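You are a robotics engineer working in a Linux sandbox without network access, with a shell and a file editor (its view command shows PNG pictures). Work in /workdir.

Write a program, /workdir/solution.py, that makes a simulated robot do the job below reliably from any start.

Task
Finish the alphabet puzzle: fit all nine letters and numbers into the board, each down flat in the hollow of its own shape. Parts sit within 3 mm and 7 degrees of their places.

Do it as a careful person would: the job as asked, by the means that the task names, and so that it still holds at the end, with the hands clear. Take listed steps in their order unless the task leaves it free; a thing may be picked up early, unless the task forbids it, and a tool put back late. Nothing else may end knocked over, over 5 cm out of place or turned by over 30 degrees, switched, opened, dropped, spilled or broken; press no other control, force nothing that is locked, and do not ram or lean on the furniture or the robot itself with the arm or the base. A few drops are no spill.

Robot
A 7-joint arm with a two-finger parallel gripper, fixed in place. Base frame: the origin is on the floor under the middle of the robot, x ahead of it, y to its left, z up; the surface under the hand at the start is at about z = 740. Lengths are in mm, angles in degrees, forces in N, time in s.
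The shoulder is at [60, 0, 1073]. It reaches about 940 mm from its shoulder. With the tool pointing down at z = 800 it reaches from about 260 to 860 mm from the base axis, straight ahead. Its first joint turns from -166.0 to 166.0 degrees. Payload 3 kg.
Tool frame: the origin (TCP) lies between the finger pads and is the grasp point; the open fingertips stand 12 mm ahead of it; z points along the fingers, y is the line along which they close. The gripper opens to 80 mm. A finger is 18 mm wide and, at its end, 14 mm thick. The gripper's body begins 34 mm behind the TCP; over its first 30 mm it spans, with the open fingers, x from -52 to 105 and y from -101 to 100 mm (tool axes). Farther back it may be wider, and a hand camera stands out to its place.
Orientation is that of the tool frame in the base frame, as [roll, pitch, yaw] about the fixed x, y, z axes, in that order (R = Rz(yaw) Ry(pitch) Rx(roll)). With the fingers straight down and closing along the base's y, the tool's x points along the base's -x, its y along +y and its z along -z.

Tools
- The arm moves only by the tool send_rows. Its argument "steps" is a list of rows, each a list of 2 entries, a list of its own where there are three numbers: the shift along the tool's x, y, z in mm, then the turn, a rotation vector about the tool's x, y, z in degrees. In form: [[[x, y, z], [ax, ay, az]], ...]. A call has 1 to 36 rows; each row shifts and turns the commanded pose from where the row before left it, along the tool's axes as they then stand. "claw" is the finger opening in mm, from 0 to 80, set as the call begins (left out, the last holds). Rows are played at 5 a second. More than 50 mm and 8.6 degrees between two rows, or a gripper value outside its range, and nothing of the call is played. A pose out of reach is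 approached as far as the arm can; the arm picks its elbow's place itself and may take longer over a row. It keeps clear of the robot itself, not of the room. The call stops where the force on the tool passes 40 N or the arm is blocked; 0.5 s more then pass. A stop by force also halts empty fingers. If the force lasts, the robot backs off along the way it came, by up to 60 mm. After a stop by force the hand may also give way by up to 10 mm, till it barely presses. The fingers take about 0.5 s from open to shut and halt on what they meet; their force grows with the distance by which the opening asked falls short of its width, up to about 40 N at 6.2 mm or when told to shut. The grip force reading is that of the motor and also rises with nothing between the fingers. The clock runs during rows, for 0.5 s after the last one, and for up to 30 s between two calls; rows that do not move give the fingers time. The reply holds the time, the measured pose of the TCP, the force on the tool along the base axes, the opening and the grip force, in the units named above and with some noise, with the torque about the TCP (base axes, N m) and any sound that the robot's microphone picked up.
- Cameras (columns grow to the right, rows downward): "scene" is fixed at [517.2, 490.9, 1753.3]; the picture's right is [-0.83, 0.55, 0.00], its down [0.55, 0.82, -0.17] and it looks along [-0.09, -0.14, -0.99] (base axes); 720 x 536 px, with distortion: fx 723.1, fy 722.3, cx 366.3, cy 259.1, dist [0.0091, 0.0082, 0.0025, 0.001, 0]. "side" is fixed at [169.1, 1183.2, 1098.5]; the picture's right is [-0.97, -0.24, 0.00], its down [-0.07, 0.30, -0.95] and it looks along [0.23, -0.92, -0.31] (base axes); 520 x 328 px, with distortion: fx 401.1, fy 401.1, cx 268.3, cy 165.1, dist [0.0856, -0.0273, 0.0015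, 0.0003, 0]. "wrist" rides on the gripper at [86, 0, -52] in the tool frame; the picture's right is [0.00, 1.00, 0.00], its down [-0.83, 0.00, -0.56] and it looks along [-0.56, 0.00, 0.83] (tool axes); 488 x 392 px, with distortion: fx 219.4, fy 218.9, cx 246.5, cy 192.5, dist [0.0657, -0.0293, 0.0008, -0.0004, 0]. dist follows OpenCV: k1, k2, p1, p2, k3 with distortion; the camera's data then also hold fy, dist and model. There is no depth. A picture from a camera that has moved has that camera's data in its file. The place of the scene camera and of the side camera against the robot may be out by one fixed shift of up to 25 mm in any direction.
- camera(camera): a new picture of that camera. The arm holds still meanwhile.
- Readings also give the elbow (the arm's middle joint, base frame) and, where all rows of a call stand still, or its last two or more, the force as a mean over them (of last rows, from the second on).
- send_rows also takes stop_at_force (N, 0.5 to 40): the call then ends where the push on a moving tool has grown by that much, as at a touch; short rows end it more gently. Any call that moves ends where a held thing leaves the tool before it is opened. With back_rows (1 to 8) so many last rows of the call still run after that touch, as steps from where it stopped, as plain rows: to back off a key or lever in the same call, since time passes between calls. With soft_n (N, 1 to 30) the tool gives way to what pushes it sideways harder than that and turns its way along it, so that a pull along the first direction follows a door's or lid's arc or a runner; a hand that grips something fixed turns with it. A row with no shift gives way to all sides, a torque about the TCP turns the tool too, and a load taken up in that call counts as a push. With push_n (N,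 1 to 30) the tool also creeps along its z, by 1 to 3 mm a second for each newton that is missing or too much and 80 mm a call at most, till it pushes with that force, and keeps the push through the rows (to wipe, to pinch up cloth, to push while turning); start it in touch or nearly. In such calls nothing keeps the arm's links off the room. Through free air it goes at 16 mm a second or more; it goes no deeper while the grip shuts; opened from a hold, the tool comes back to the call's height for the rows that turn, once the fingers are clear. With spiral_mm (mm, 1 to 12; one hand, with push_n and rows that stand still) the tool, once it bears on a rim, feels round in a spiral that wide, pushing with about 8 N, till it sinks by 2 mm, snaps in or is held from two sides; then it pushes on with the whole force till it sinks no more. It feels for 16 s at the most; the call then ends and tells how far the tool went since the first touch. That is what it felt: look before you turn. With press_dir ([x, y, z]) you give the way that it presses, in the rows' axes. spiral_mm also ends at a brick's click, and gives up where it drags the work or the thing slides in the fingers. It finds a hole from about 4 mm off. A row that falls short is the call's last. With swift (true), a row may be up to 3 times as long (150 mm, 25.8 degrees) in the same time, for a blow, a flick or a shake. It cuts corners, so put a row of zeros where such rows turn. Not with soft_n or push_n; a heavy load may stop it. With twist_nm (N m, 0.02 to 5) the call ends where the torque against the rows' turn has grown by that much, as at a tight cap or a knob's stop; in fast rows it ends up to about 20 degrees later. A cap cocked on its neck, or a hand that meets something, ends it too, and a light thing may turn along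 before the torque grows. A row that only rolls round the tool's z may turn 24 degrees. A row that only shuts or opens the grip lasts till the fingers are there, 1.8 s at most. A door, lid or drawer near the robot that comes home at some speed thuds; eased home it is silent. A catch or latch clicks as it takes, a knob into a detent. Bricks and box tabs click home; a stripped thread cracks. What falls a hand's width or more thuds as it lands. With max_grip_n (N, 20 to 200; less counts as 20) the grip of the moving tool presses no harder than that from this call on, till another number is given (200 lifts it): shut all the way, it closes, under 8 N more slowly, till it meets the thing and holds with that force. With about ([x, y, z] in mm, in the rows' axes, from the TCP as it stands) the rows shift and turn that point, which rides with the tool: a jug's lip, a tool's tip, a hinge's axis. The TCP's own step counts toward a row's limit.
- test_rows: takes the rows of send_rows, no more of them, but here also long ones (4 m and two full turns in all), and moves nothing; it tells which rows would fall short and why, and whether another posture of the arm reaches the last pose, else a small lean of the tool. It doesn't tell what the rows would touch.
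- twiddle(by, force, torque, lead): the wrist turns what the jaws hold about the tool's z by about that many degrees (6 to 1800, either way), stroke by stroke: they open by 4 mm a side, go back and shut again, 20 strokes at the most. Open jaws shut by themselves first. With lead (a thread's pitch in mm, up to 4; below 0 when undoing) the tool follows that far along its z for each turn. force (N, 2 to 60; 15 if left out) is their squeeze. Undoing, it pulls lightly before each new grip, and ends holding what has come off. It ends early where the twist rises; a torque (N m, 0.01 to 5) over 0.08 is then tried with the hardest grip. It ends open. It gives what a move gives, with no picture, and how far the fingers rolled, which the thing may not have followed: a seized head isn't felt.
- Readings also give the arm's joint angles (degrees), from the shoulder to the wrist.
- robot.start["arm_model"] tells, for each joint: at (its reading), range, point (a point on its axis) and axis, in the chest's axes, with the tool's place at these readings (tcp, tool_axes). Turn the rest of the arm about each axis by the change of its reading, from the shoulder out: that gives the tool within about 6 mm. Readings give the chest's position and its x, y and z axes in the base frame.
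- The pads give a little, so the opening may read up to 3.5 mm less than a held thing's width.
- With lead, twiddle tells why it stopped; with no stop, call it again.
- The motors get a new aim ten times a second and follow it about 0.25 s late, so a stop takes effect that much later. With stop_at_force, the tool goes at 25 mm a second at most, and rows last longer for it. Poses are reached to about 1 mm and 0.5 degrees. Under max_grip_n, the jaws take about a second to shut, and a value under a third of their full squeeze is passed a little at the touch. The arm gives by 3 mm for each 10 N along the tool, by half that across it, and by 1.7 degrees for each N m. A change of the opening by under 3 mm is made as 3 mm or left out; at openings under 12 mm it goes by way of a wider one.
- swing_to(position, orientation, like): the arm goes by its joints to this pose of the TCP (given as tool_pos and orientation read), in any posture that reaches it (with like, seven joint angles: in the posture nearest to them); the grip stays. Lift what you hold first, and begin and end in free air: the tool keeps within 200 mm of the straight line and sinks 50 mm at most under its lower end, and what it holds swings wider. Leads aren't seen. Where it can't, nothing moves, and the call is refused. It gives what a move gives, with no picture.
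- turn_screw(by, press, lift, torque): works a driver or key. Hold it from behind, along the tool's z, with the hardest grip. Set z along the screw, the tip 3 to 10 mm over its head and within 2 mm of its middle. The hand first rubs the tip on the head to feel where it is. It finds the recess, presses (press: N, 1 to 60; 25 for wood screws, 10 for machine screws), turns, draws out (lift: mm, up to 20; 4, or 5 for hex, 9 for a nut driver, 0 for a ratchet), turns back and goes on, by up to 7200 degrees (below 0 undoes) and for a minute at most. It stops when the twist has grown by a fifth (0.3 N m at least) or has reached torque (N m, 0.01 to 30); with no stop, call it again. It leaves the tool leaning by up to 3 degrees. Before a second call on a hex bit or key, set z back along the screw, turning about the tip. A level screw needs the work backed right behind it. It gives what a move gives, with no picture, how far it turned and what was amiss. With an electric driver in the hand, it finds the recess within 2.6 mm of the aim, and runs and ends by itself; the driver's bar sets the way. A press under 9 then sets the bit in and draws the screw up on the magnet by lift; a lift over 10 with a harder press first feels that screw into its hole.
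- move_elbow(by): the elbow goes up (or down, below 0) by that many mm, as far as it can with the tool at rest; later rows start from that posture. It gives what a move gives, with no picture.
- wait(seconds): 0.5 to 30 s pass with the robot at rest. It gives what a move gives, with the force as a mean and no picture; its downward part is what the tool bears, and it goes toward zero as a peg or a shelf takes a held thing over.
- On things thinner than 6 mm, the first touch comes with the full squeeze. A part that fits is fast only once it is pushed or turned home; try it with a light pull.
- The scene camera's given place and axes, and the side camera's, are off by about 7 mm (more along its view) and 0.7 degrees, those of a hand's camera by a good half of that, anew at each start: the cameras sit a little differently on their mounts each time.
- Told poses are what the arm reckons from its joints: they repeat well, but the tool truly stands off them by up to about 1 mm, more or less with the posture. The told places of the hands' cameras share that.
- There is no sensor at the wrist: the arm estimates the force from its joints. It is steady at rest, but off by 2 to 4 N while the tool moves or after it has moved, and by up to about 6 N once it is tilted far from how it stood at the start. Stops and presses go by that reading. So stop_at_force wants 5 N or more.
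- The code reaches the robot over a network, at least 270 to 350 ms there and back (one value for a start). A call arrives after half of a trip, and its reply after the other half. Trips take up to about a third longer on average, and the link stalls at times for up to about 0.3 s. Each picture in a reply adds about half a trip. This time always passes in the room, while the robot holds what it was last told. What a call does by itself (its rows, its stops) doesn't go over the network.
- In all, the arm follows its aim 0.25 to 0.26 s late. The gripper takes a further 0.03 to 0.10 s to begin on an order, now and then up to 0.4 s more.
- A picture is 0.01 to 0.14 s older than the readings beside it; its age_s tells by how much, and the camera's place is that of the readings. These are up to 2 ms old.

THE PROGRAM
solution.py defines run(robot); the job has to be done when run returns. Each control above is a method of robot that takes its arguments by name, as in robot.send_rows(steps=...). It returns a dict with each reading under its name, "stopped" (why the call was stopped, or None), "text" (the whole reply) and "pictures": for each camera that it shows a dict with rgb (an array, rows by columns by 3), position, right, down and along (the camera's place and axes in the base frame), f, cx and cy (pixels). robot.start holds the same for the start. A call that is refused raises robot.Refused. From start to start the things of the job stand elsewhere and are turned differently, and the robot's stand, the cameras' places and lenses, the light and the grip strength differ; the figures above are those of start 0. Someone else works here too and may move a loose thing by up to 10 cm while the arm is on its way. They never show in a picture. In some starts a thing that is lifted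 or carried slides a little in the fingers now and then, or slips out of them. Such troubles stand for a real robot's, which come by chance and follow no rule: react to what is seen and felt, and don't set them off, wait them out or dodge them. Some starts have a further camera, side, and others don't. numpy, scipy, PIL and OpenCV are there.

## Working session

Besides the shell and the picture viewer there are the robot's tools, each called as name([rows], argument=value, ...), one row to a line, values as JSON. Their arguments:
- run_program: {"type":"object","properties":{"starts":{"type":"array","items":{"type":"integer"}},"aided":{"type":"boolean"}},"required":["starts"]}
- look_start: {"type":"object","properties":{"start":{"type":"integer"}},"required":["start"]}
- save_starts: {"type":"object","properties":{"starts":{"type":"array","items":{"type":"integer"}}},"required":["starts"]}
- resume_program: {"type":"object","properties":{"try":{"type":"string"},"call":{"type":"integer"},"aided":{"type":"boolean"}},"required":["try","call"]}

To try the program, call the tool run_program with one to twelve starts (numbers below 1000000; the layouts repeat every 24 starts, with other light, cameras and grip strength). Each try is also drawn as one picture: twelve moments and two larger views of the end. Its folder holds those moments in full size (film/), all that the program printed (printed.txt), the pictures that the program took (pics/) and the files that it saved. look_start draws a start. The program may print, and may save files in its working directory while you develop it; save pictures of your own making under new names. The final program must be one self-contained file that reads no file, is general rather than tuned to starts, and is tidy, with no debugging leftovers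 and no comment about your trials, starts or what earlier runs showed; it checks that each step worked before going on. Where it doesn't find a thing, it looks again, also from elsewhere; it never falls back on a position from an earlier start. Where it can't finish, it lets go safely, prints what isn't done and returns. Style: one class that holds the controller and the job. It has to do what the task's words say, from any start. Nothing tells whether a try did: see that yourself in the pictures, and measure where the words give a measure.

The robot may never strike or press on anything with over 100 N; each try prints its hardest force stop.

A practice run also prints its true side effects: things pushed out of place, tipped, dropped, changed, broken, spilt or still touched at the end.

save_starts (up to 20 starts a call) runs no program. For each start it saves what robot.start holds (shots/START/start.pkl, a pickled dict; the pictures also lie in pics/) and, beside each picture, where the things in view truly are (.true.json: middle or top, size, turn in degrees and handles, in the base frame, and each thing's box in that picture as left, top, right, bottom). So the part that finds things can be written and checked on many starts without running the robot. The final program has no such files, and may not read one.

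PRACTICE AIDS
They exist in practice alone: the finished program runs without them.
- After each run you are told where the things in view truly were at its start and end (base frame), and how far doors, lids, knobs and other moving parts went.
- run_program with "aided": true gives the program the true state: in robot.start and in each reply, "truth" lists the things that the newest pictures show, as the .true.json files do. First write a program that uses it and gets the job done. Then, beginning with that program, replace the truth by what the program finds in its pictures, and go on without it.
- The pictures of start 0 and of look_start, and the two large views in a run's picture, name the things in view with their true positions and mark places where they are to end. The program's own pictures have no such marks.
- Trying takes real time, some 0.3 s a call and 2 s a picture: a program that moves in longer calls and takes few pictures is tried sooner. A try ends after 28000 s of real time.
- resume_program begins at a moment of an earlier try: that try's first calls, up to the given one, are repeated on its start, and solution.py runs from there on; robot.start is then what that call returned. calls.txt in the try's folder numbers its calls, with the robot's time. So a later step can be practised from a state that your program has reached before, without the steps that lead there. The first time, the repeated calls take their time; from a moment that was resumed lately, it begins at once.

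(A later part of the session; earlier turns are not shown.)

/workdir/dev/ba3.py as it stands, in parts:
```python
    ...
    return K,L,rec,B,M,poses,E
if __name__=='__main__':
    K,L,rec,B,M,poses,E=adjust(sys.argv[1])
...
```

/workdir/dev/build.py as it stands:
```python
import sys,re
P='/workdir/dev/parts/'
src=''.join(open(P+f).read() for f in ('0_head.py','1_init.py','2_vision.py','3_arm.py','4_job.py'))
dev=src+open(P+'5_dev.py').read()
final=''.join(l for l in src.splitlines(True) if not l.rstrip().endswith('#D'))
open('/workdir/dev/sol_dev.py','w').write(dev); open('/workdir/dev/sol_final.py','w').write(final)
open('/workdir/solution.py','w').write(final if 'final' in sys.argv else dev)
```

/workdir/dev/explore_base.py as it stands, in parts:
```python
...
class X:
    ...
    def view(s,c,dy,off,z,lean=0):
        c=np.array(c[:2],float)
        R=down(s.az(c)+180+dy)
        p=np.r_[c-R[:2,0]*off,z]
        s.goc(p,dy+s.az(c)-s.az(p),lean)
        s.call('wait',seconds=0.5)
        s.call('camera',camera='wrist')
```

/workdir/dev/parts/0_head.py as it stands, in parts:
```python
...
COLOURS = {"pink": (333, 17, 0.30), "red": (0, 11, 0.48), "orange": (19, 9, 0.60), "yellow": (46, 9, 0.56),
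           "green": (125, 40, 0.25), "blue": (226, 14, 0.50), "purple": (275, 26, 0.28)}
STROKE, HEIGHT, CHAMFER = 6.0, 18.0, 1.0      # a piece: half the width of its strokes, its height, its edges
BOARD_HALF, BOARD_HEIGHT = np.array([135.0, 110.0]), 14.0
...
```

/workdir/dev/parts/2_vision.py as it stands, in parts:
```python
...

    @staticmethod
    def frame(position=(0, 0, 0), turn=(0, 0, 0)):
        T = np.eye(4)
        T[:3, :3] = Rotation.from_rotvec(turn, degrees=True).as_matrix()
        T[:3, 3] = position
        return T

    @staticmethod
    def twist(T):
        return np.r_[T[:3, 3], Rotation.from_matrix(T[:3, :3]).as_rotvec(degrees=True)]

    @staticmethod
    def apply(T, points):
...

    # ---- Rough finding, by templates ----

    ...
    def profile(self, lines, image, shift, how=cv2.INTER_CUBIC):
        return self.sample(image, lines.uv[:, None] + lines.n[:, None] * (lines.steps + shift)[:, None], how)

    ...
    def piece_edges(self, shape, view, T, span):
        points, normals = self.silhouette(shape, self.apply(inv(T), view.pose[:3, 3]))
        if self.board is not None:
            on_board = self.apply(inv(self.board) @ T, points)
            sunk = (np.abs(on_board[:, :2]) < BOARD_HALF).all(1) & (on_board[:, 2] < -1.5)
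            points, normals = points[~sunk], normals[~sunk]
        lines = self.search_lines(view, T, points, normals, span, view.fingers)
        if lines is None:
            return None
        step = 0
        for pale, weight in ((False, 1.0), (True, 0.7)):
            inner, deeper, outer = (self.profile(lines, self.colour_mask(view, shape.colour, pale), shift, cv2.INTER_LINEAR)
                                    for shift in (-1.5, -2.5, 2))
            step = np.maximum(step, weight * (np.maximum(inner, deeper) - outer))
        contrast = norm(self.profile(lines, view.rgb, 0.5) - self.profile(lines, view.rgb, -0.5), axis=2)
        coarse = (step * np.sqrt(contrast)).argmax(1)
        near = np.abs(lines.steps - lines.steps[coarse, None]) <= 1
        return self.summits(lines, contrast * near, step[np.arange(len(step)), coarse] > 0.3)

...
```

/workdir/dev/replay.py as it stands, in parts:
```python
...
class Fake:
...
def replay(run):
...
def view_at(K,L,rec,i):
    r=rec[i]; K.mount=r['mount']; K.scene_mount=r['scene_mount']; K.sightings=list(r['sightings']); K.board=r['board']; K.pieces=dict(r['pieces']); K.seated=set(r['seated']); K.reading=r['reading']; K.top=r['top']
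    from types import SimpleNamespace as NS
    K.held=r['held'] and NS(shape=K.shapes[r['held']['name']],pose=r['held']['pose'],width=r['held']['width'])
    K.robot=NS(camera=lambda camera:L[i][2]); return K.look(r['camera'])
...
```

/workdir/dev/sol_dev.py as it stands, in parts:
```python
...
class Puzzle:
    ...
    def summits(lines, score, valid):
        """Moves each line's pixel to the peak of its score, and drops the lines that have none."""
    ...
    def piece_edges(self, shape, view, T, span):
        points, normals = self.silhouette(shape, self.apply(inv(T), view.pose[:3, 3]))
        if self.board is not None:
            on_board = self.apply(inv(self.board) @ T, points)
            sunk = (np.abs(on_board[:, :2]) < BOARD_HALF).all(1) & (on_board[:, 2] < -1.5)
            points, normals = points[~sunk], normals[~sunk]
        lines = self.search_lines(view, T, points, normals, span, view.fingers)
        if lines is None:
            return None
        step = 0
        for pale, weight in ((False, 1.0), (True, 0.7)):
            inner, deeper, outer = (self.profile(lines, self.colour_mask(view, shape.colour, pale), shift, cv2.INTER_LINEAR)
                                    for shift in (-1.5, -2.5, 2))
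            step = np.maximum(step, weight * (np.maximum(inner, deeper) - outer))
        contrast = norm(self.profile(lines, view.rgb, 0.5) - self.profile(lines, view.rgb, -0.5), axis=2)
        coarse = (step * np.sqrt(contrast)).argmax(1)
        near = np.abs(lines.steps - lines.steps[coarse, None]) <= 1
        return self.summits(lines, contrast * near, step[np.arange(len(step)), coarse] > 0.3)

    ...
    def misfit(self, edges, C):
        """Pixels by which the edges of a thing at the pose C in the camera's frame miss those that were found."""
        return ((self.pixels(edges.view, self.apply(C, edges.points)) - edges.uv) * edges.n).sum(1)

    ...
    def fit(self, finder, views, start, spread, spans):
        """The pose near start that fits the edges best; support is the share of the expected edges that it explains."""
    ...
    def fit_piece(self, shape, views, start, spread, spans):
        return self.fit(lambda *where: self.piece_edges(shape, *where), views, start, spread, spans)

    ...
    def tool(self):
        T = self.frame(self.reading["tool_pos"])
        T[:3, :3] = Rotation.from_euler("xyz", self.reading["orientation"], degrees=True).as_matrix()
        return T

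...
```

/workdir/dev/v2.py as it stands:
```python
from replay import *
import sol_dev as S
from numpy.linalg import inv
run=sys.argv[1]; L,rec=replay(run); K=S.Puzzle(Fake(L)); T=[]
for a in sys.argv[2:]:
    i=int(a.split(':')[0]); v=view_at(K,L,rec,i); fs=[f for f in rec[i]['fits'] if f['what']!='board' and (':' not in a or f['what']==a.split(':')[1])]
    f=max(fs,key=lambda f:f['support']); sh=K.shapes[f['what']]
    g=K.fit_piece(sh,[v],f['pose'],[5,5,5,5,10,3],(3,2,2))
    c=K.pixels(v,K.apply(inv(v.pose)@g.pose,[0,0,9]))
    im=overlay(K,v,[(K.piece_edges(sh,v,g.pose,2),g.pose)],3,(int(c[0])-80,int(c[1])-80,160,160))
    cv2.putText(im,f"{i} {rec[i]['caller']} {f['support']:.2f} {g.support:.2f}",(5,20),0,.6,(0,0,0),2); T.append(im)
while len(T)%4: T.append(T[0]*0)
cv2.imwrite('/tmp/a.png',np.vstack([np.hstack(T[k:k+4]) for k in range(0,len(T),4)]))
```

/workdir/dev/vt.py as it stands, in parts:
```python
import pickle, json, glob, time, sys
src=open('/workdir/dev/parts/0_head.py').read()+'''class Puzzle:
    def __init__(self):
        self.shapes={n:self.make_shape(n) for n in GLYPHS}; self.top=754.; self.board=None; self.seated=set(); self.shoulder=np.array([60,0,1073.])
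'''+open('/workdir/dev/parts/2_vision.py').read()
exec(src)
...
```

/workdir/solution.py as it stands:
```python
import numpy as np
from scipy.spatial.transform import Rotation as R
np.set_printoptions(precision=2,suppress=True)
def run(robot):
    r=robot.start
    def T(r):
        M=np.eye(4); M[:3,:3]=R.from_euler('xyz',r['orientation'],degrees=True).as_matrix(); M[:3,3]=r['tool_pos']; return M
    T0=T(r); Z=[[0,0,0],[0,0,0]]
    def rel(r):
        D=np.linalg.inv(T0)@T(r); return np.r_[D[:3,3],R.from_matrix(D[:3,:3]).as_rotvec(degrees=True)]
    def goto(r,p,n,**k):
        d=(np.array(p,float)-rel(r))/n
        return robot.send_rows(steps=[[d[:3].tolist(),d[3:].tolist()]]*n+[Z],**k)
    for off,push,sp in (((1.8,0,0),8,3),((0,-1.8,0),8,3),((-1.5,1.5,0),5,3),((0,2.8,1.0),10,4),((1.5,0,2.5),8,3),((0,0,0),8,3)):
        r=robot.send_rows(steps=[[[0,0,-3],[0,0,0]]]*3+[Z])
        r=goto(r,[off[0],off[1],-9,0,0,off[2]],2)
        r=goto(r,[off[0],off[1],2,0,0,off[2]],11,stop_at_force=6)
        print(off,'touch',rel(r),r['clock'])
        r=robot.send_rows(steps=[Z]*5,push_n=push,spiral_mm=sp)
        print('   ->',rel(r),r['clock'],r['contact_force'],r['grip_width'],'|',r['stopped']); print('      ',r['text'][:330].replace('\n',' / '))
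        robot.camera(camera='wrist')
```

```bash
cd /workdir/dev; cat > t_hold.py <<'E'
"""Offline test of the in-hand measurement on all logged carries."""
from replay import *
import sol_dev as S, glob, os
from numpy.linalg import inv, norm
def cases(runs):
    for run in runs:
        L,rec=replay(run); K=S.Puzzle(Fake(L)); ids=sorted(rec); groups=[]
        for i in ids:
            if rec[i]['caller']=='pick': groups.append([i])
            elif rec[i]['held'] and groups and len(groups[-1])<3: groups[-1].append(i)
        for g in groups:
            f=[f for f in rec[g[0]]['fits'] if f['what']!='board']
            if f and len(g)>1: yield run,K,L,rec,g,f[0]
if __name__=='__main__':
    out=[]
    for run,K,L,rec,g,f in cases(sys.argv[1:]):
        sh=K.shapes[f['what']]; v=view_at(K,L,rec,g[0])
        lying=K.fit_piece(sh,[v],f['start'],[5,5,.1,.3,.3,10],(10,6,3,2,2)); s0=K.fit_piece(sh,[v],lying.pose,[5,2,5,2,10,3],(3,2,2)); seen=inv(v.tool)@s0.pose
        line=f"{run[-7:]} {g[0]:3d} {sh.name} {s0.support:.2f} free {K.gap(sh,s0.pose,lying.pose):.2f}"
        for i in g[1:]:
            v=view_at(K,L,rec,i); fit=K.fit_piece(sh,[v],v.tool@seen,[5,2,5,2,10,3],(10,6,3,2,2)); new=inv(v.tool)@fit.pose
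            e=K.piece_edges(sh,v,fit.pose,2)
            r=[np.sqrt(np.mean(np.minimum(K.misfit(e,inv(v.pose)@v.tool@P)**2,1.5**2))) for P in (seen,new)]
            gap=K.gap(sh,new,seen); line+=f" | {i:3d} {fit.support:.2f} gap {gap:.2f} rms {r[0]:.2f} {r[1]:.2f} d {np.sqrt(max(r[0]**2-r[1]**2,0)):.2f}"
            out.append((fit.support,gap,s0.support,K.gap(sh,s0.pose,lying.pose)))
        print(line)
    o=np.array(out); print('support',np.percentile(o[:,0],[0,5,25,50]),'gap',np.percentile(o[:,1],[25,50,70,80]),'free',np.percentile(o[:,3],[25,50,75,100]))
E
for r in 008_start0 008_start5 008_start7; do python -c "
from replay import *
replay('$r')" & done; wait; python t_hold.py 008_start0 008_start5 008_start7 008_start10
```

```text
_start0  22 b 0.91 free 0.51 |  25 0.89 gap 0.42 rms 0.28 0.22 d 0.18 |  28 0.81 gap 0.98 rms 0.53 0.46 d 0.26
_start0  40 a 0.98 free 0.39 |  43 1.00 gap 0.55 rms 0.29 0.17 d 0.23 |  46 0.99 gap 0.88 rms 0.46 0.27 d 0.38
_start0  59 c 0.97 free 1.33 |  62 0.89 gap 1.87 rms 0.89 0.45 d 0.77 |  65 0.86 gap 1.52 rms 0.86 0.50 d 0.70
_start0  80 B 0.93 free 0.74 |  83 0.99 gap 0.37 rms 0.37 0.27 d 0.25 |  86 0.98 gap 0.90 rms 0.36 0.24 d 0.26
_start0 104 2 0.98 free 0.35 | 107 0.85 gap 0.44 rms 0.42 0.41 d 0.10 | 110 0.89 gap 0.32 rms 0.28 0.20 d 0.19
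_start0 128 A 0.87 free 0.64 | 131 1.00 gap 0.64 rms 0.26 0.23 d 0.13 | 134 0.99 gap 0.35 rms 0.27 0.21 d 0.16
_start0 146 1 0.98 free 0.67 | 149 0.91 gap 0.92 rms 0.38 0.35 d 0.14 | 152 0.84 gap 0.64 rms 0.48 0.37 d 0.31
_start0 165 3 1.00 free 1.02 | 168 1.00 gap 0.69 rms 0.31 0.19 d 0.24 | 171 0.98 gap 0.83 rms 0.46 0.27 d 0.37
_start0 183 C 0.90 free 0.19 | 186 0.99 gap 0.31 rms 0.34 0.30 d 0.16 | 189 0.92 gap 0.29 rms 0.42 0.38 d 0.18
_start5  22 b 0.99 free 0.64 |  25 0.83 gap 0.33 rms 0.38 0.30 d 0.24 |  28 0.81 gap 0.37 rms 0.37 0.30 d 0.22
_start5  42 a 0.99 free 0.21 |  45 1.00 gap 4.50 rms 1.47 0.16 d 1.46 |  48 0.93 gap 4.10 rms 1.48 0.38 d 1.43
_start5  60 c 0.90 free 0.97 |  63 0.82 gap 0.39 rms 0.50 0.45 d 0.23 |  66 0.86 gap 0.65 rms 0.54 0.47 d 0.26
_start5  79 B 0.97 free 1.21 |  82 1.00 gap 0.51 rms 0.33 0.19 d 0.27 |  85 0.98 gap 0.79 rms 0.41 0.27 d 0.30
_start5  99 2 0.98 free 0.13 | 102 0.84 gap 0.25 rms 0.35 0.34 d 0.09 | 105 0.88 gap 0.43 rms 0.34 0.27 d 0.20
_start5 119 A 0.97 free 0.81 | 122 0.98 gap 0.39 rms 0.26 0.25 d 0.06 | 125 0.99 gap 0.57 rms 0.27 0.20 d 0.18
_start5 137 1 0.96 free 0.18 | 140 0.98 gap 3.09 rms 1.24 0.33 d 1.20 | 143 0.95 gap 3.32 rms 1.24 0.35 d 1.19
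_start5 155 3 0.97 free 0.14 | 158 0.99 gap 0.93 rms 0.35 0.24 d 0.26 | 161 0.99 gap 0.54 rms 0.32 0.20 d 0.25
_start5 176 C 0.96 free 0.53 | 179 0.94 gap 1.22 rms 0.66 0.39 d 0.53 | 182 0.90 gap 1.36 rms 0.73 0.40 d 0.61
_start7  22 b 0.93 free 0.92 |  25 0.97 gap 0.54 rms 0.32 0.23 d 0.22 |  28 0.88 gap 0.30 rms 0.43 0.36 d 0.23
_start7  46 a 0.95 free 0.21 |  49 0.99 gap 0.61 rms 0.34 0.19 d 0.29 |  52 0.97 gap 0.53 rms 0.40 0.32 d 0.24
_start7  66 c 0.92 free 0.87 |  69 0.88 gap 0.39 rms 0.49 0.45 d 0.20 |  72 0.89 gap 1.01 rms 0.56 0.46 d 0.31
_start7  85 B 0.97 free 0.66 |  88 1.00 gap 0.57 rms 0.28 0.19 d 0.20 |  91 0.99 gap 0.75 rms 0.36 0.26 d 0.25
_start7 103 2 1.00 free 0.12 | 106 0.97 gap 3.49 rms 1.10 0.22 d 1.08 | 109 0.96 gap 3.78 rms 1.10 0.24 d 1.08
_start7 125 A 0.99 free 0.95 | 128 0.99 gap 0.54 rms 0.23 0.19 d 0.12 | 131 0.99 gap 0.65 rms 0.27 0.16 d 0.21
_start7 149 1 0.98 free 0.78 | 152 0.99 gap 0.82 rms 0.33 0.28 d 0.17 | 155 0.99 gap 0.41 rms 0.29 0.27 d 0.11
_start7 168 3 0.93 free 0.51 | 171 0.99 gap 0.93 rms 0.31 0.21 d 0.23 | 174 0.98 gap 1.24 rms 0.37 0.24 d 0.28
_start7 190 C 0.82 free 0.26 | 193 0.96 gap 0.66 rms 0.36 0.34 d 0.13 | 196 0.90 gap 0.20 rms 0.45 0.43 d 0.14
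start10  22 b 0.99 free 0.17 |  25 0.62 gap 0.53 rms 0.44 0.33 d 0.29 |  28 0.62 gap 2.63 rms 0.65 0.36 d 0.55
start10  56 a 0.98 free 0.69 |  59 1.00 gap 0.96 rms 0.37 0.20 d 0.31 |  62 0.93 gap 0.91 rms 0.59 0.31 d 0.50
start10  80 c 0.94 free 1.34 |  83 0.87 gap 1.26 rms 0.57 0.52 d 0.25 |  86 0.85 gap 1.18 rms 0.65 0.55 d 0.36
start10  98 B 0.58 free 0.88 | 101 0.63 gap 1.16 rms 0.40 0.21 d 0.34 | 104 0.61 gap 1.11 rms 0.35 0.27 d 0.23
start10 120 2 0.95 free 0.34 | 123 0.84 gap 0.30 rms 0.38 0.38 d 0.00 | 126 0.88 gap 0.76 rms 0.49 0.37 d 0.32
start10 148 1 0.90 free 0.98 | 151 0.93 gap 0.51 rms 0.46 0.40 d 0.21 | 154 0.95 gap 0.39 rms 0.43 0.38 d 0.20
start10 171 3 1.00 free 0.55 | 174 1.00 gap 0.92 rms 0.36 0.23 d 0.28 | 177 1.00 gap 1.45 rms 0.58 0.22 d 0.53
start10 190 C 0.90 free 0.80 | 193 0.94 gap 4.57 rms 1.36 0.42 d 1.29 | 196 0.85 gap 4.85 rms 1.38 0.37 d 1.33
start10 221 b 0.93 free 0.60 | 224 1.00 gap 1.05 rms 0.43 0.23 d 0.36 | 227 0.71 gap 6.66 rms 1.13 0.54 d 0.99
support [0.61 0.67 0.88 0.95] gap [0.44 0.72 1.   1.26] free [0.32 0.64 0.87 1.34]
```

```bash
cd /workdir/dev; python v2.py 008_start7 66 69 72 190 193 196 149 152 64 62 187 185
```

```text
Traceback (most recent call last):
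  File "/workdir/dev/v2.py", line 6, in <module>
    i=int(a.split(':')[0]); v=view_at(K,L,rec,i); fs=[f for f in rec[i]['fits'] if f['what']!='board' and (':' not in a or f['what']==a.split(':')[1])]
                              ~~~~~~~^^^^^^^^^^^
  File "/workdir/dev/replay.py", line 44, in view_at
    r=rec[i]; K.mount=r['mount']; K.scene_mount=r['scene_mount']; K.sightings=list(r['sightings']); K.board=r['board']; K.pieces=dict(r['pieces']); K.seated=set(r['seated']); K.reading=r['reading']; K.top=r['top']
      ~~~^^^
KeyError: 64
```

View /tmp/a.png

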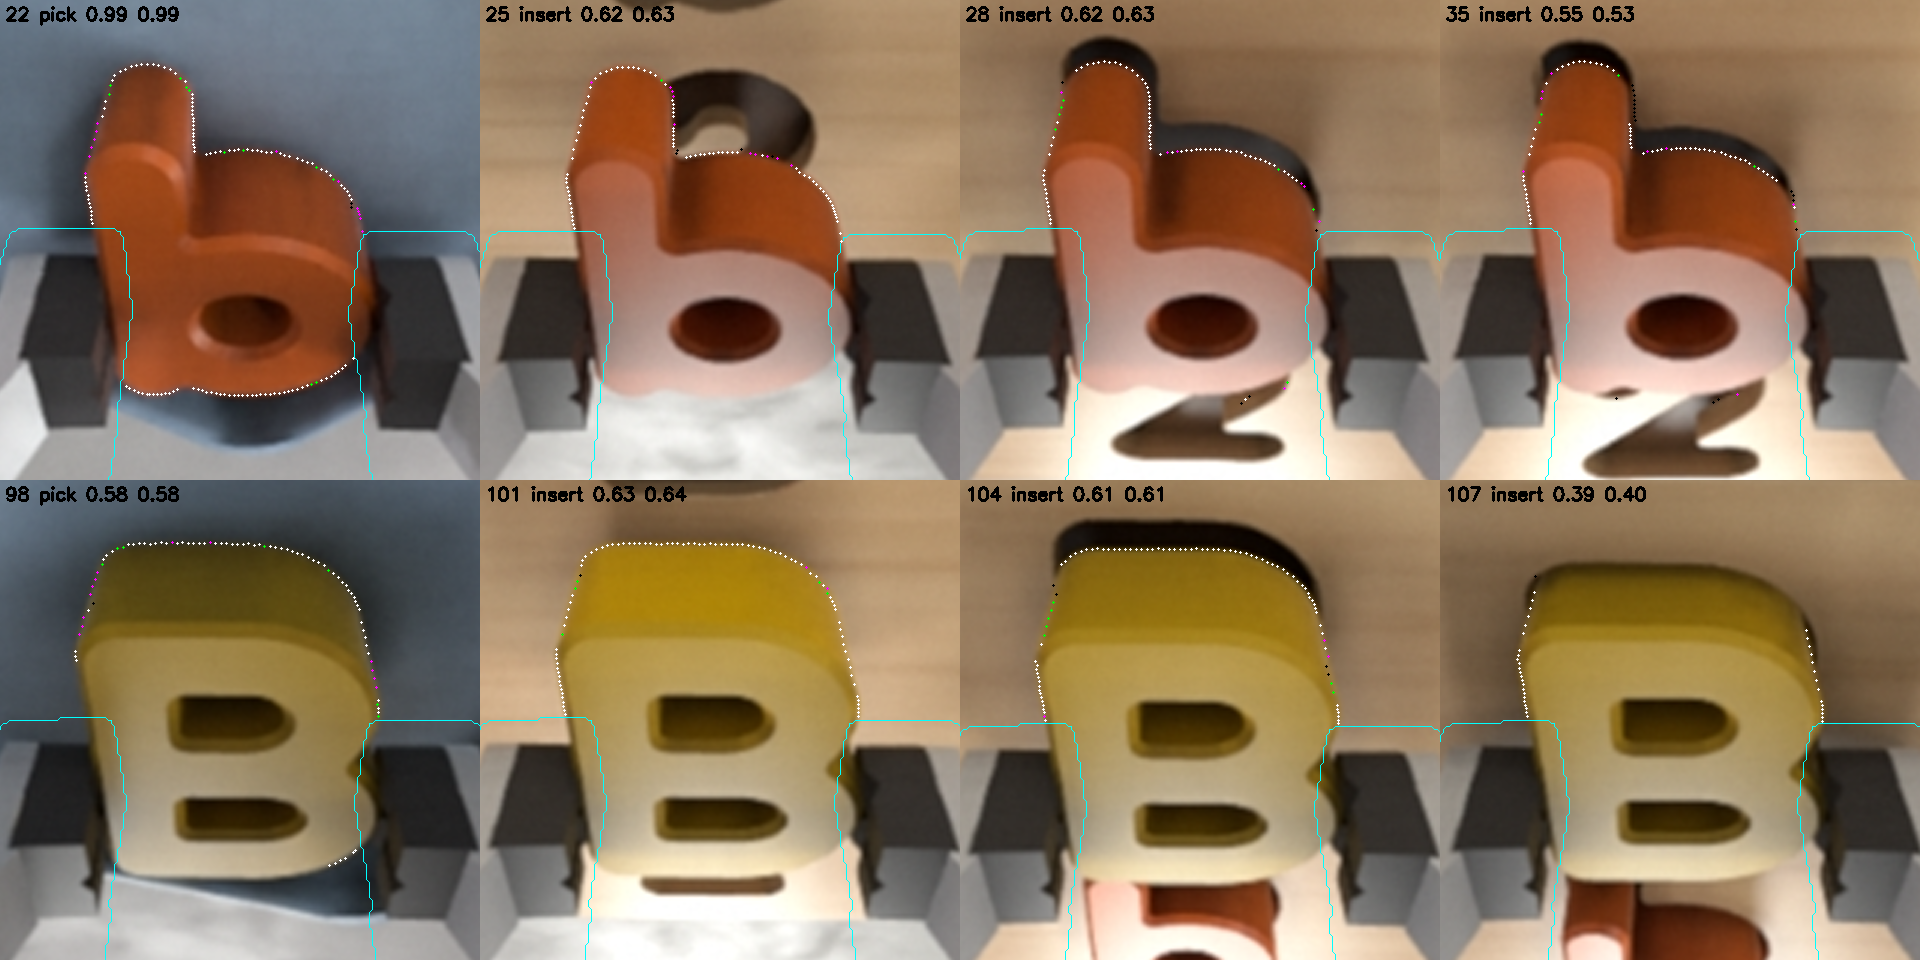

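```bash
cd /workdir/dev; python v2.py 008_start7 66 69 72 63 190 193 196 187 149 152 106 109
```

```text
(no output)
```

View /tmp/a.png

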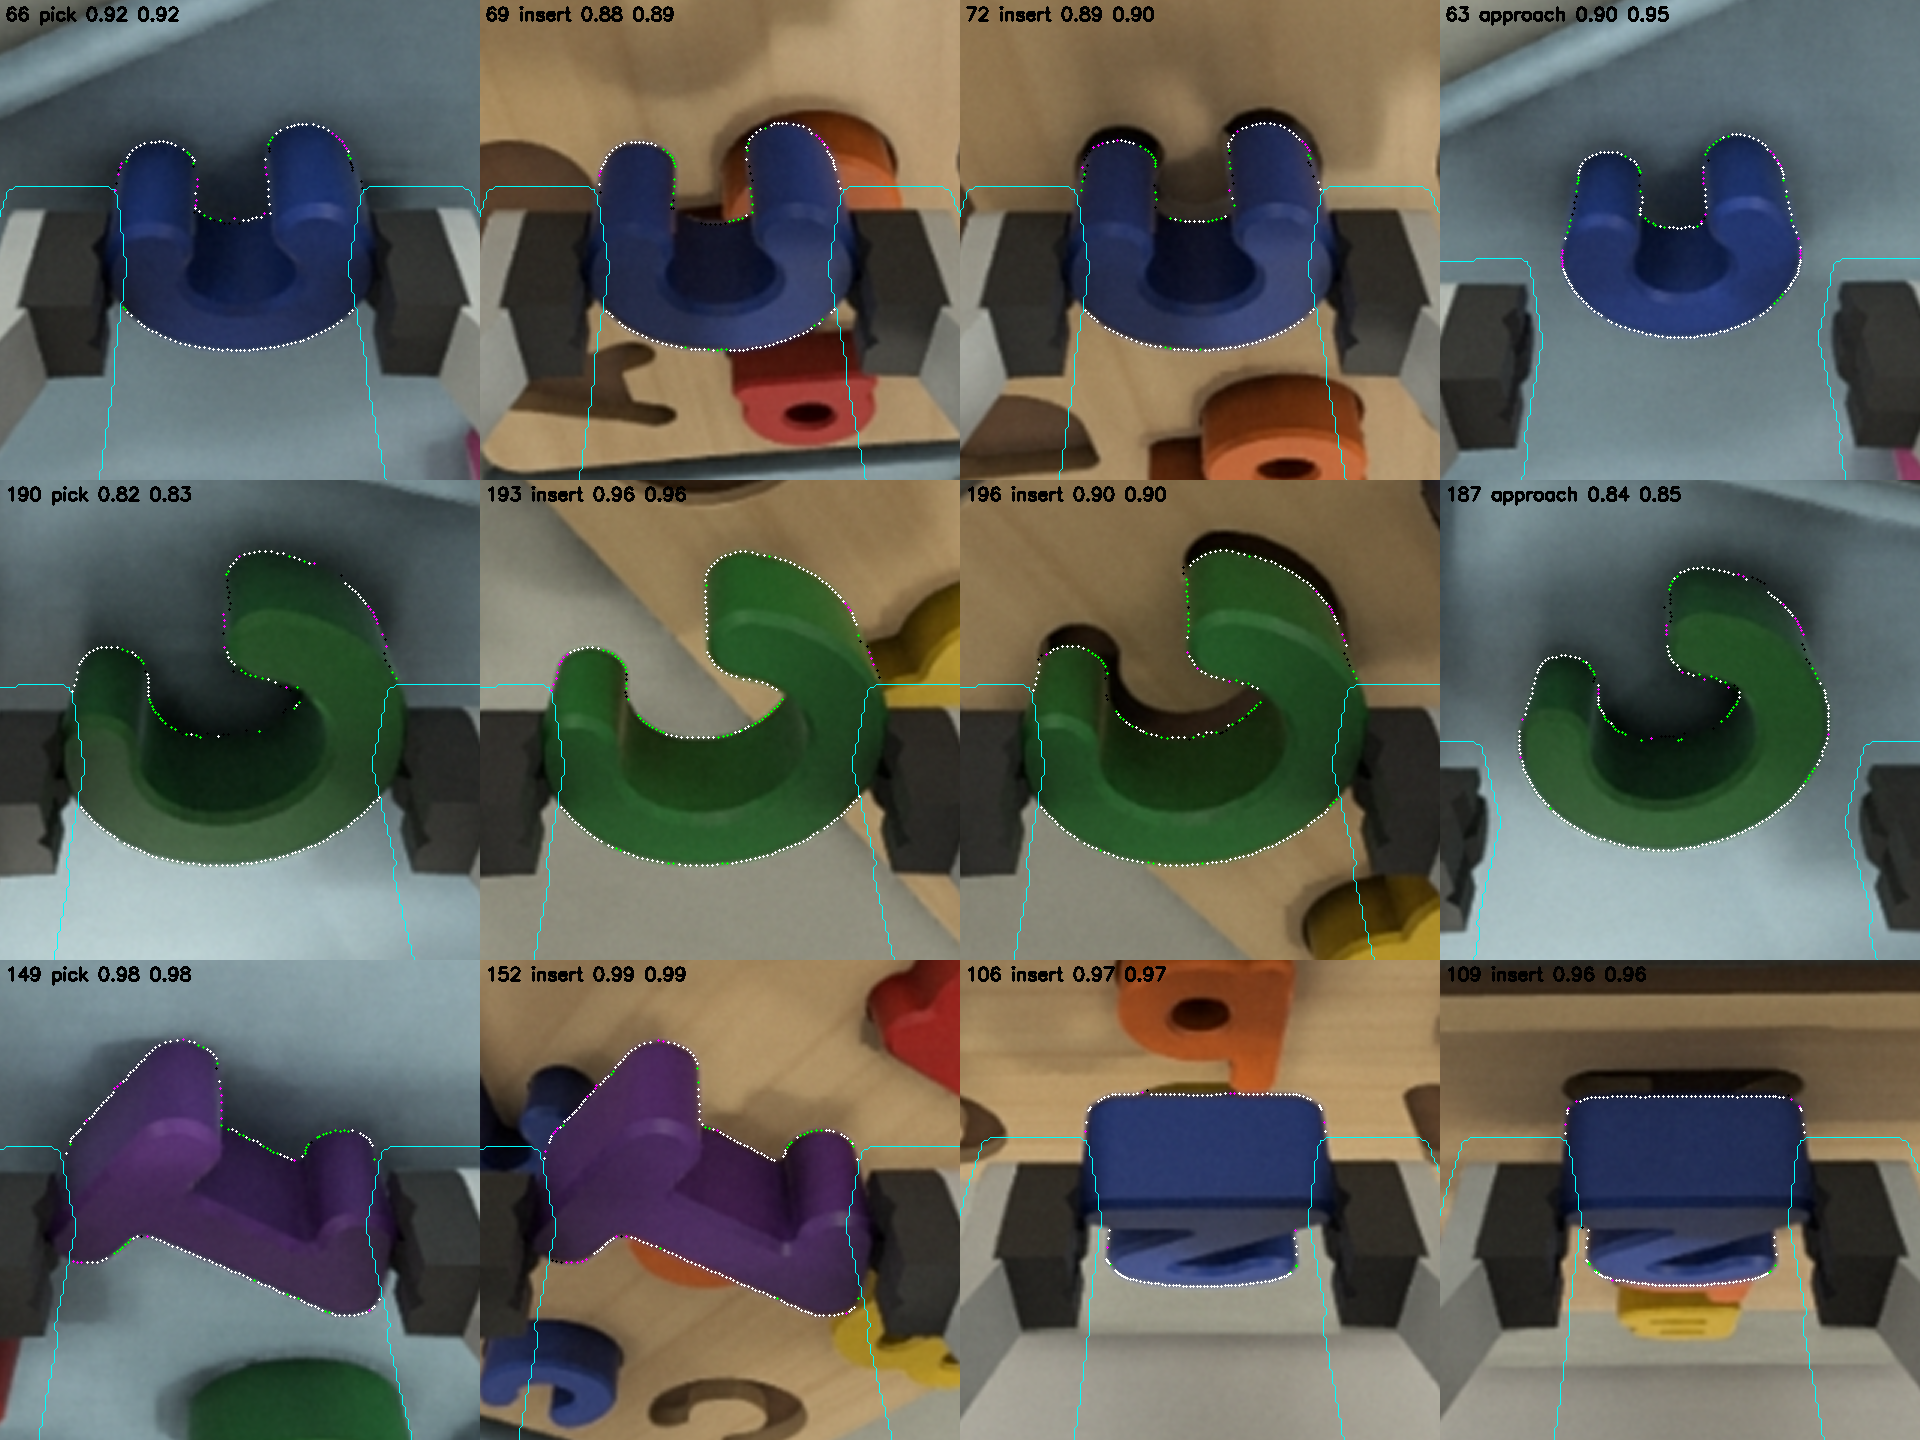

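```bash
cd /workdir/dev; python - <<'E'
p='parts/2_vision.py'; s=open(p).read()
a=s.index('    @staticmethod\n    def colour_mask'); b=s.index('    # ---- Rough finding')
s=s[:a]+'''    @staticmethod
    def colour_mask(view, colour, vivid=1.0):
        """How surely each pixel has a piece's colour; with vivid under 1, that colour paled by glare counts too."""
        if (colour, vivid) not in view.masks:
            hue, width, least = COLOURS[colour]
            off = np.abs((view.hsv[..., 0] - hue + 180) % 360 - 180)
            view.masks[colour, vivid] = (np.clip((1.25 - off / width) * 2, 0, 1)
                                         * np.clip((view.hsv[..., 1] - least * vivid) / 0.16 + 0.5, 0, 1)
                                         * np.clip(view.hsv[..., 2] / 0.04 - 1, 0, 1))
        return view.masks[colour, vivid]

'''+s[b:]
old=s[s.index('        step = 0\n        for pale'):s.index('        contrast = norm(')]
new='''        step = 0
        for vivid, weight, rival in LEVELS:
            mask = self.colour_mask(view, shape.colour, vivid)
            inner, deeper, outer = (self.profile(lines, mask, shift, cv2.INTER_LINEAR) for shift in (-1.5, -2.5, 2))
            step = np.maximum(step, weight * (np.maximum(inner, deeper) - (rival if span<4 else 1) * outer))
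'''
s=s.replace(old,new); open(p,'w').write(s)
p='parts/0_head.py'; s=open(p).read()
s=s.replace('STROKE, HEIGHT','LEVELS=((1,1,1),(.6,.7,1))\nSTROKE, HEIGHT',1); open(p,'w').write(s)
s=open('t_hold.py').read().replace("    out=[]\n","    out=[]\n    if 'LV' in os.environ: S.LEVELS=eval(os.environ['LV'])\n"); open('t_hold.py','w').write(s)
E
python build.py; R="008_start0 008_start5 008_start7 008_start10"
(LV='((1,1,1),(.6,.7,1),(.2,.5,1))' python t_hold.py $R > /tmp/h1.txt &
LV='((1,1,1),(.6,.7,1),(.2,.45,0))' python t_hold.py $R > /tmp/h2.txt; wait); tail -n 10 /tmp/h1.txt /tmp/h2.txt
```

```text
==> /tmp/h1.txt <==
start10  22 b 0.99 free 0.17 |  25 0.95 gap 0.64 rms 0.51 0.30 d 0.41 |  28 0.81 gap 0.40 rms 0.55 0.37 d 0.41
start10  56 a 0.98 free 0.69 |  59 1.00 gap 0.96 rms 0.37 0.20 d 0.31 |  62 0.93 gap 0.91 rms 0.59 0.31 d 0.50
start10  80 c 0.94 free 1.34 |  83 0.87 gap 1.26 rms 0.57 0.52 d 0.25 |  86 0.85 gap 1.18 rms 0.65 0.55 d 0.36
start10  98 B 0.90 free 0.22 | 101 0.95 gap 0.89 rms 0.37 0.26 d 0.26 | 104 0.98 gap 0.41 rms 0.39 0.34 d 0.18
start10 120 2 0.95 free 0.34 | 123 0.84 gap 0.30 rms 0.38 0.38 d 0.00 | 126 0.88 gap 0.76 rms 0.49 0.37 d 0.32
start10 148 1 0.90 free 0.98 | 151 0.93 gap 0.51 rms 0.46 0.40 d 0.21 | 154 0.95 gap 0.39 rms 0.43 0.38 d 0.20
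start10 171 3 1.00 free 0.55 | 174 1.00 gap 0.92 rms 0.36 0.23 d 0.28 | 177 1.00 gap 1.45 rms 0.58 0.22 d 0.53
start10 190 C 0.90 free 0.80 | 193 0.94 gap 4.57 rms 1.36 0.42 d 1.29 | 196 0.85 gap 4.85 rms 1.38 0.37 d 1.33
start10 221 b 0.93 free 0.60 | 224 1.00 gap 1.05 rms 0.43 0.23 d 0.36 | 227 0.71 gap 6.66 rms 1.13 0.54 d 0.99
support [0.71 0.82 0.89 0.96] gap [0.42 0.66 0.93 1.24] free [0.25 0.62 0.83 1.34]

==> /tmp/h2.txt <==
start10  22 b 0.99 free 0.17 |  25 0.98 gap 0.65 rms 0.47 0.26 d 0.39 |  28 0.95 gap 0.49 rms 0.51 0.31 d 0.40
start10  56 a 0.98 free 0.69 |  59 1.00 gap 0.96 rms 0.37 0.20 d 0.31 |  62 0.93 gap 0.91 rms 0.59 0.31 d 0.50
start10  80 c 0.94 free 1.34 |  83 0.87 gap 1.26 rms 0.57 0.52 d 0.25 |  86 0.85 gap 1.18 rms 0.65 0.55 d 0.36
start10  98 B 0.90 free 0.22 | 101 1.00 gap 0.88 rms 0.37 0.25 d 0.27 | 104 0.98 gap 0.41 rms 0.39 0.34 d 0.18
start10 120 2 0.95 free 0.34 | 123 0.88 gap 0.46 rms 0.41 0.38 d 0.16 | 126 0.88 gap 0.76 rms 0.49 0.37 d 0.32
start10 148 1 0.90 free 0.98 | 151 0.93 gap 0.60 rms 0.45 0.40 d 0.20 | 154 0.95 gap 0.39 rms 0.43 0.38 d 0.20
start10 171 3 1.00 free 0.55 | 174 1.00 gap 0.92 rms 0.36 0.23 d 0.28 | 177 1.00 gap 1.45 rms 0.58 0.22 d 0.53
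start10 190 C 0.90 free 0.80 | 193 0.94 gap 4.58 rms 1.36 0.44 d 1.28 | 196 0.85 gap 4.85 rms 1.38 0.37 d 1.33
start10 221 b 0.97 free 1.16 | 224 1.00 gap 0.44 rms 0.37 0.24 d 0.29 | 227 0.68 gap 6.77 rms 1.12 0.54 d 0.99
support [0.68 0.85 0.9  0.97] gap [0.44 0.65 0.93 1.24] free [0.31 0.64 0.86 1.34]
```

```bash
cd /workdir/dev; cat > t_gam.py <<'E'
import sys,os,runpy,re
g=float(sys.argv.pop(1))
src=open('sol_dev.py').read()
src=src.replace("LEVELS=((1,1,1),(.6,.7,1))","LEVELS=((1,1,1),(.6,.7,1),(.2,.45,0))")
src=src.replace("        return self.summits(lines, contrast * near,", f"        lin=(view.rgb/255)**{g}; c2=norm(self.profile(lines, lin, 0.5) - self.profile(lines, lin, -0.5), axis=2); near = np.abs(lines.steps - lines.steps[coarse, None]) <= 1.5; contrast=c2/((c2*near).max(1,keepdims=True)+1e-9)*(contrast*near).max(1,keepdims=True)\n        return self.summits(lines, contrast * near,")
import types; m=types.ModuleType('sol_dev'); exec(src,m.__dict__); sys.modules['sol_dev']=m
runpy.run_path('t_hold.py',run_name='__main__')
E
R="008_start0 008_start5 008_start7 008_start10"
for g in 1 2.2; do python t_gam.py $g $R > /tmp/g$g.txt & done; wait; for g in 0.6 1.5; do python t_gam.py $g $R > /tmp/g$g.txt & done; wait; tail -n 1 /tmp/g0.6.txt /tmp/g1.txt /tmp/g1.5.txt /tmp/g2.2.txt; tail -n 10 /tmp/g2.2.txt
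```

```text
==> /tmp/g0.6.txt <==
support [0.68 0.85 0.9  0.95] gap [0.74 1.03 1.4  1.7 ] free [0.29 0.76 1.16 1.74]

==> /tmp/g1.txt <==
support [0.71 0.86 0.92 0.97] gap [0.48 0.71 0.98 1.33] free [0.29 0.6  0.86 1.41]

==> /tmp/g1.5.txt <==
support [0.69 0.87 0.93 0.97] gap [0.24 0.39 0.73 0.99] free [0.34 0.52 0.64 1.07]

==> /tmp/g2.2.txt <==
support [0.69 0.87 0.93 0.96] gap [0.27 0.49 0.77 1.  ] free [0.22 0.35 0.53 0.91]
start10  22 b 0.99 free 0.75 |  25 0.97 gap 0.14 rms 0.28 0.28 d 0.03 |  28 0.95 gap 0.14 rms 0.24 0.23 d 0.06
start10  56 a 0.99 free 0.55 |  59 1.00 gap 0.42 rms 0.25 0.19 d 0.16 |  62 0.93 gap 0.48 rms 0.37 0.32 d 0.19
start10  80 c 0.96 free 0.06 |  83 0.90 gap 0.31 rms 0.47 0.43 d 0.19 |  86 0.89 gap 0.21 rms 0.46 0.41 d 0.21
start10  98 B 0.90 free 0.18 | 101 0.99 gap 1.02 rms 0.39 0.24 d 0.31 | 104 0.93 gap 0.89 rms 0.45 0.34 d 0.30
start10 120 2 0.96 free 0.17 | 123 0.93 gap 0.64 rms 0.33 0.26 d 0.21 | 126 0.91 gap 0.27 rms 0.43 0.36 d 0.24
start10 148 1 0.94 free 0.30 | 151 0.89 gap 0.37 rms 0.50 0.49 d 0.11 | 154 0.95 gap 0.77 rms 0.42 0.33 d 0.25
start10 171 3 0.98 free 0.78 | 174 1.00 gap 0.27 rms 0.19 0.15 d 0.12 | 177 0.97 gap 0.50 rms 0.29 0.28 d 0.08
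start10 190 C 0.92 free 0.52 | 193 0.93 gap 4.51 rms 1.36 0.34 d 1.32 | 196 0.82 gap 4.55 rms 1.38 0.42 d 1.31
start10 221 b 0.96 free 0.82 | 224 1.00 gap 0.32 rms 0.33 0.18 d 0.28 | 227 0.69 gap 7.17 rms 1.15 0.51 d 1.03
support [0.69 0.87 0.93 0.96] gap [0.27 0.49 0.77 1.  ] free [0.22 0.35 0.53 0.91]
```

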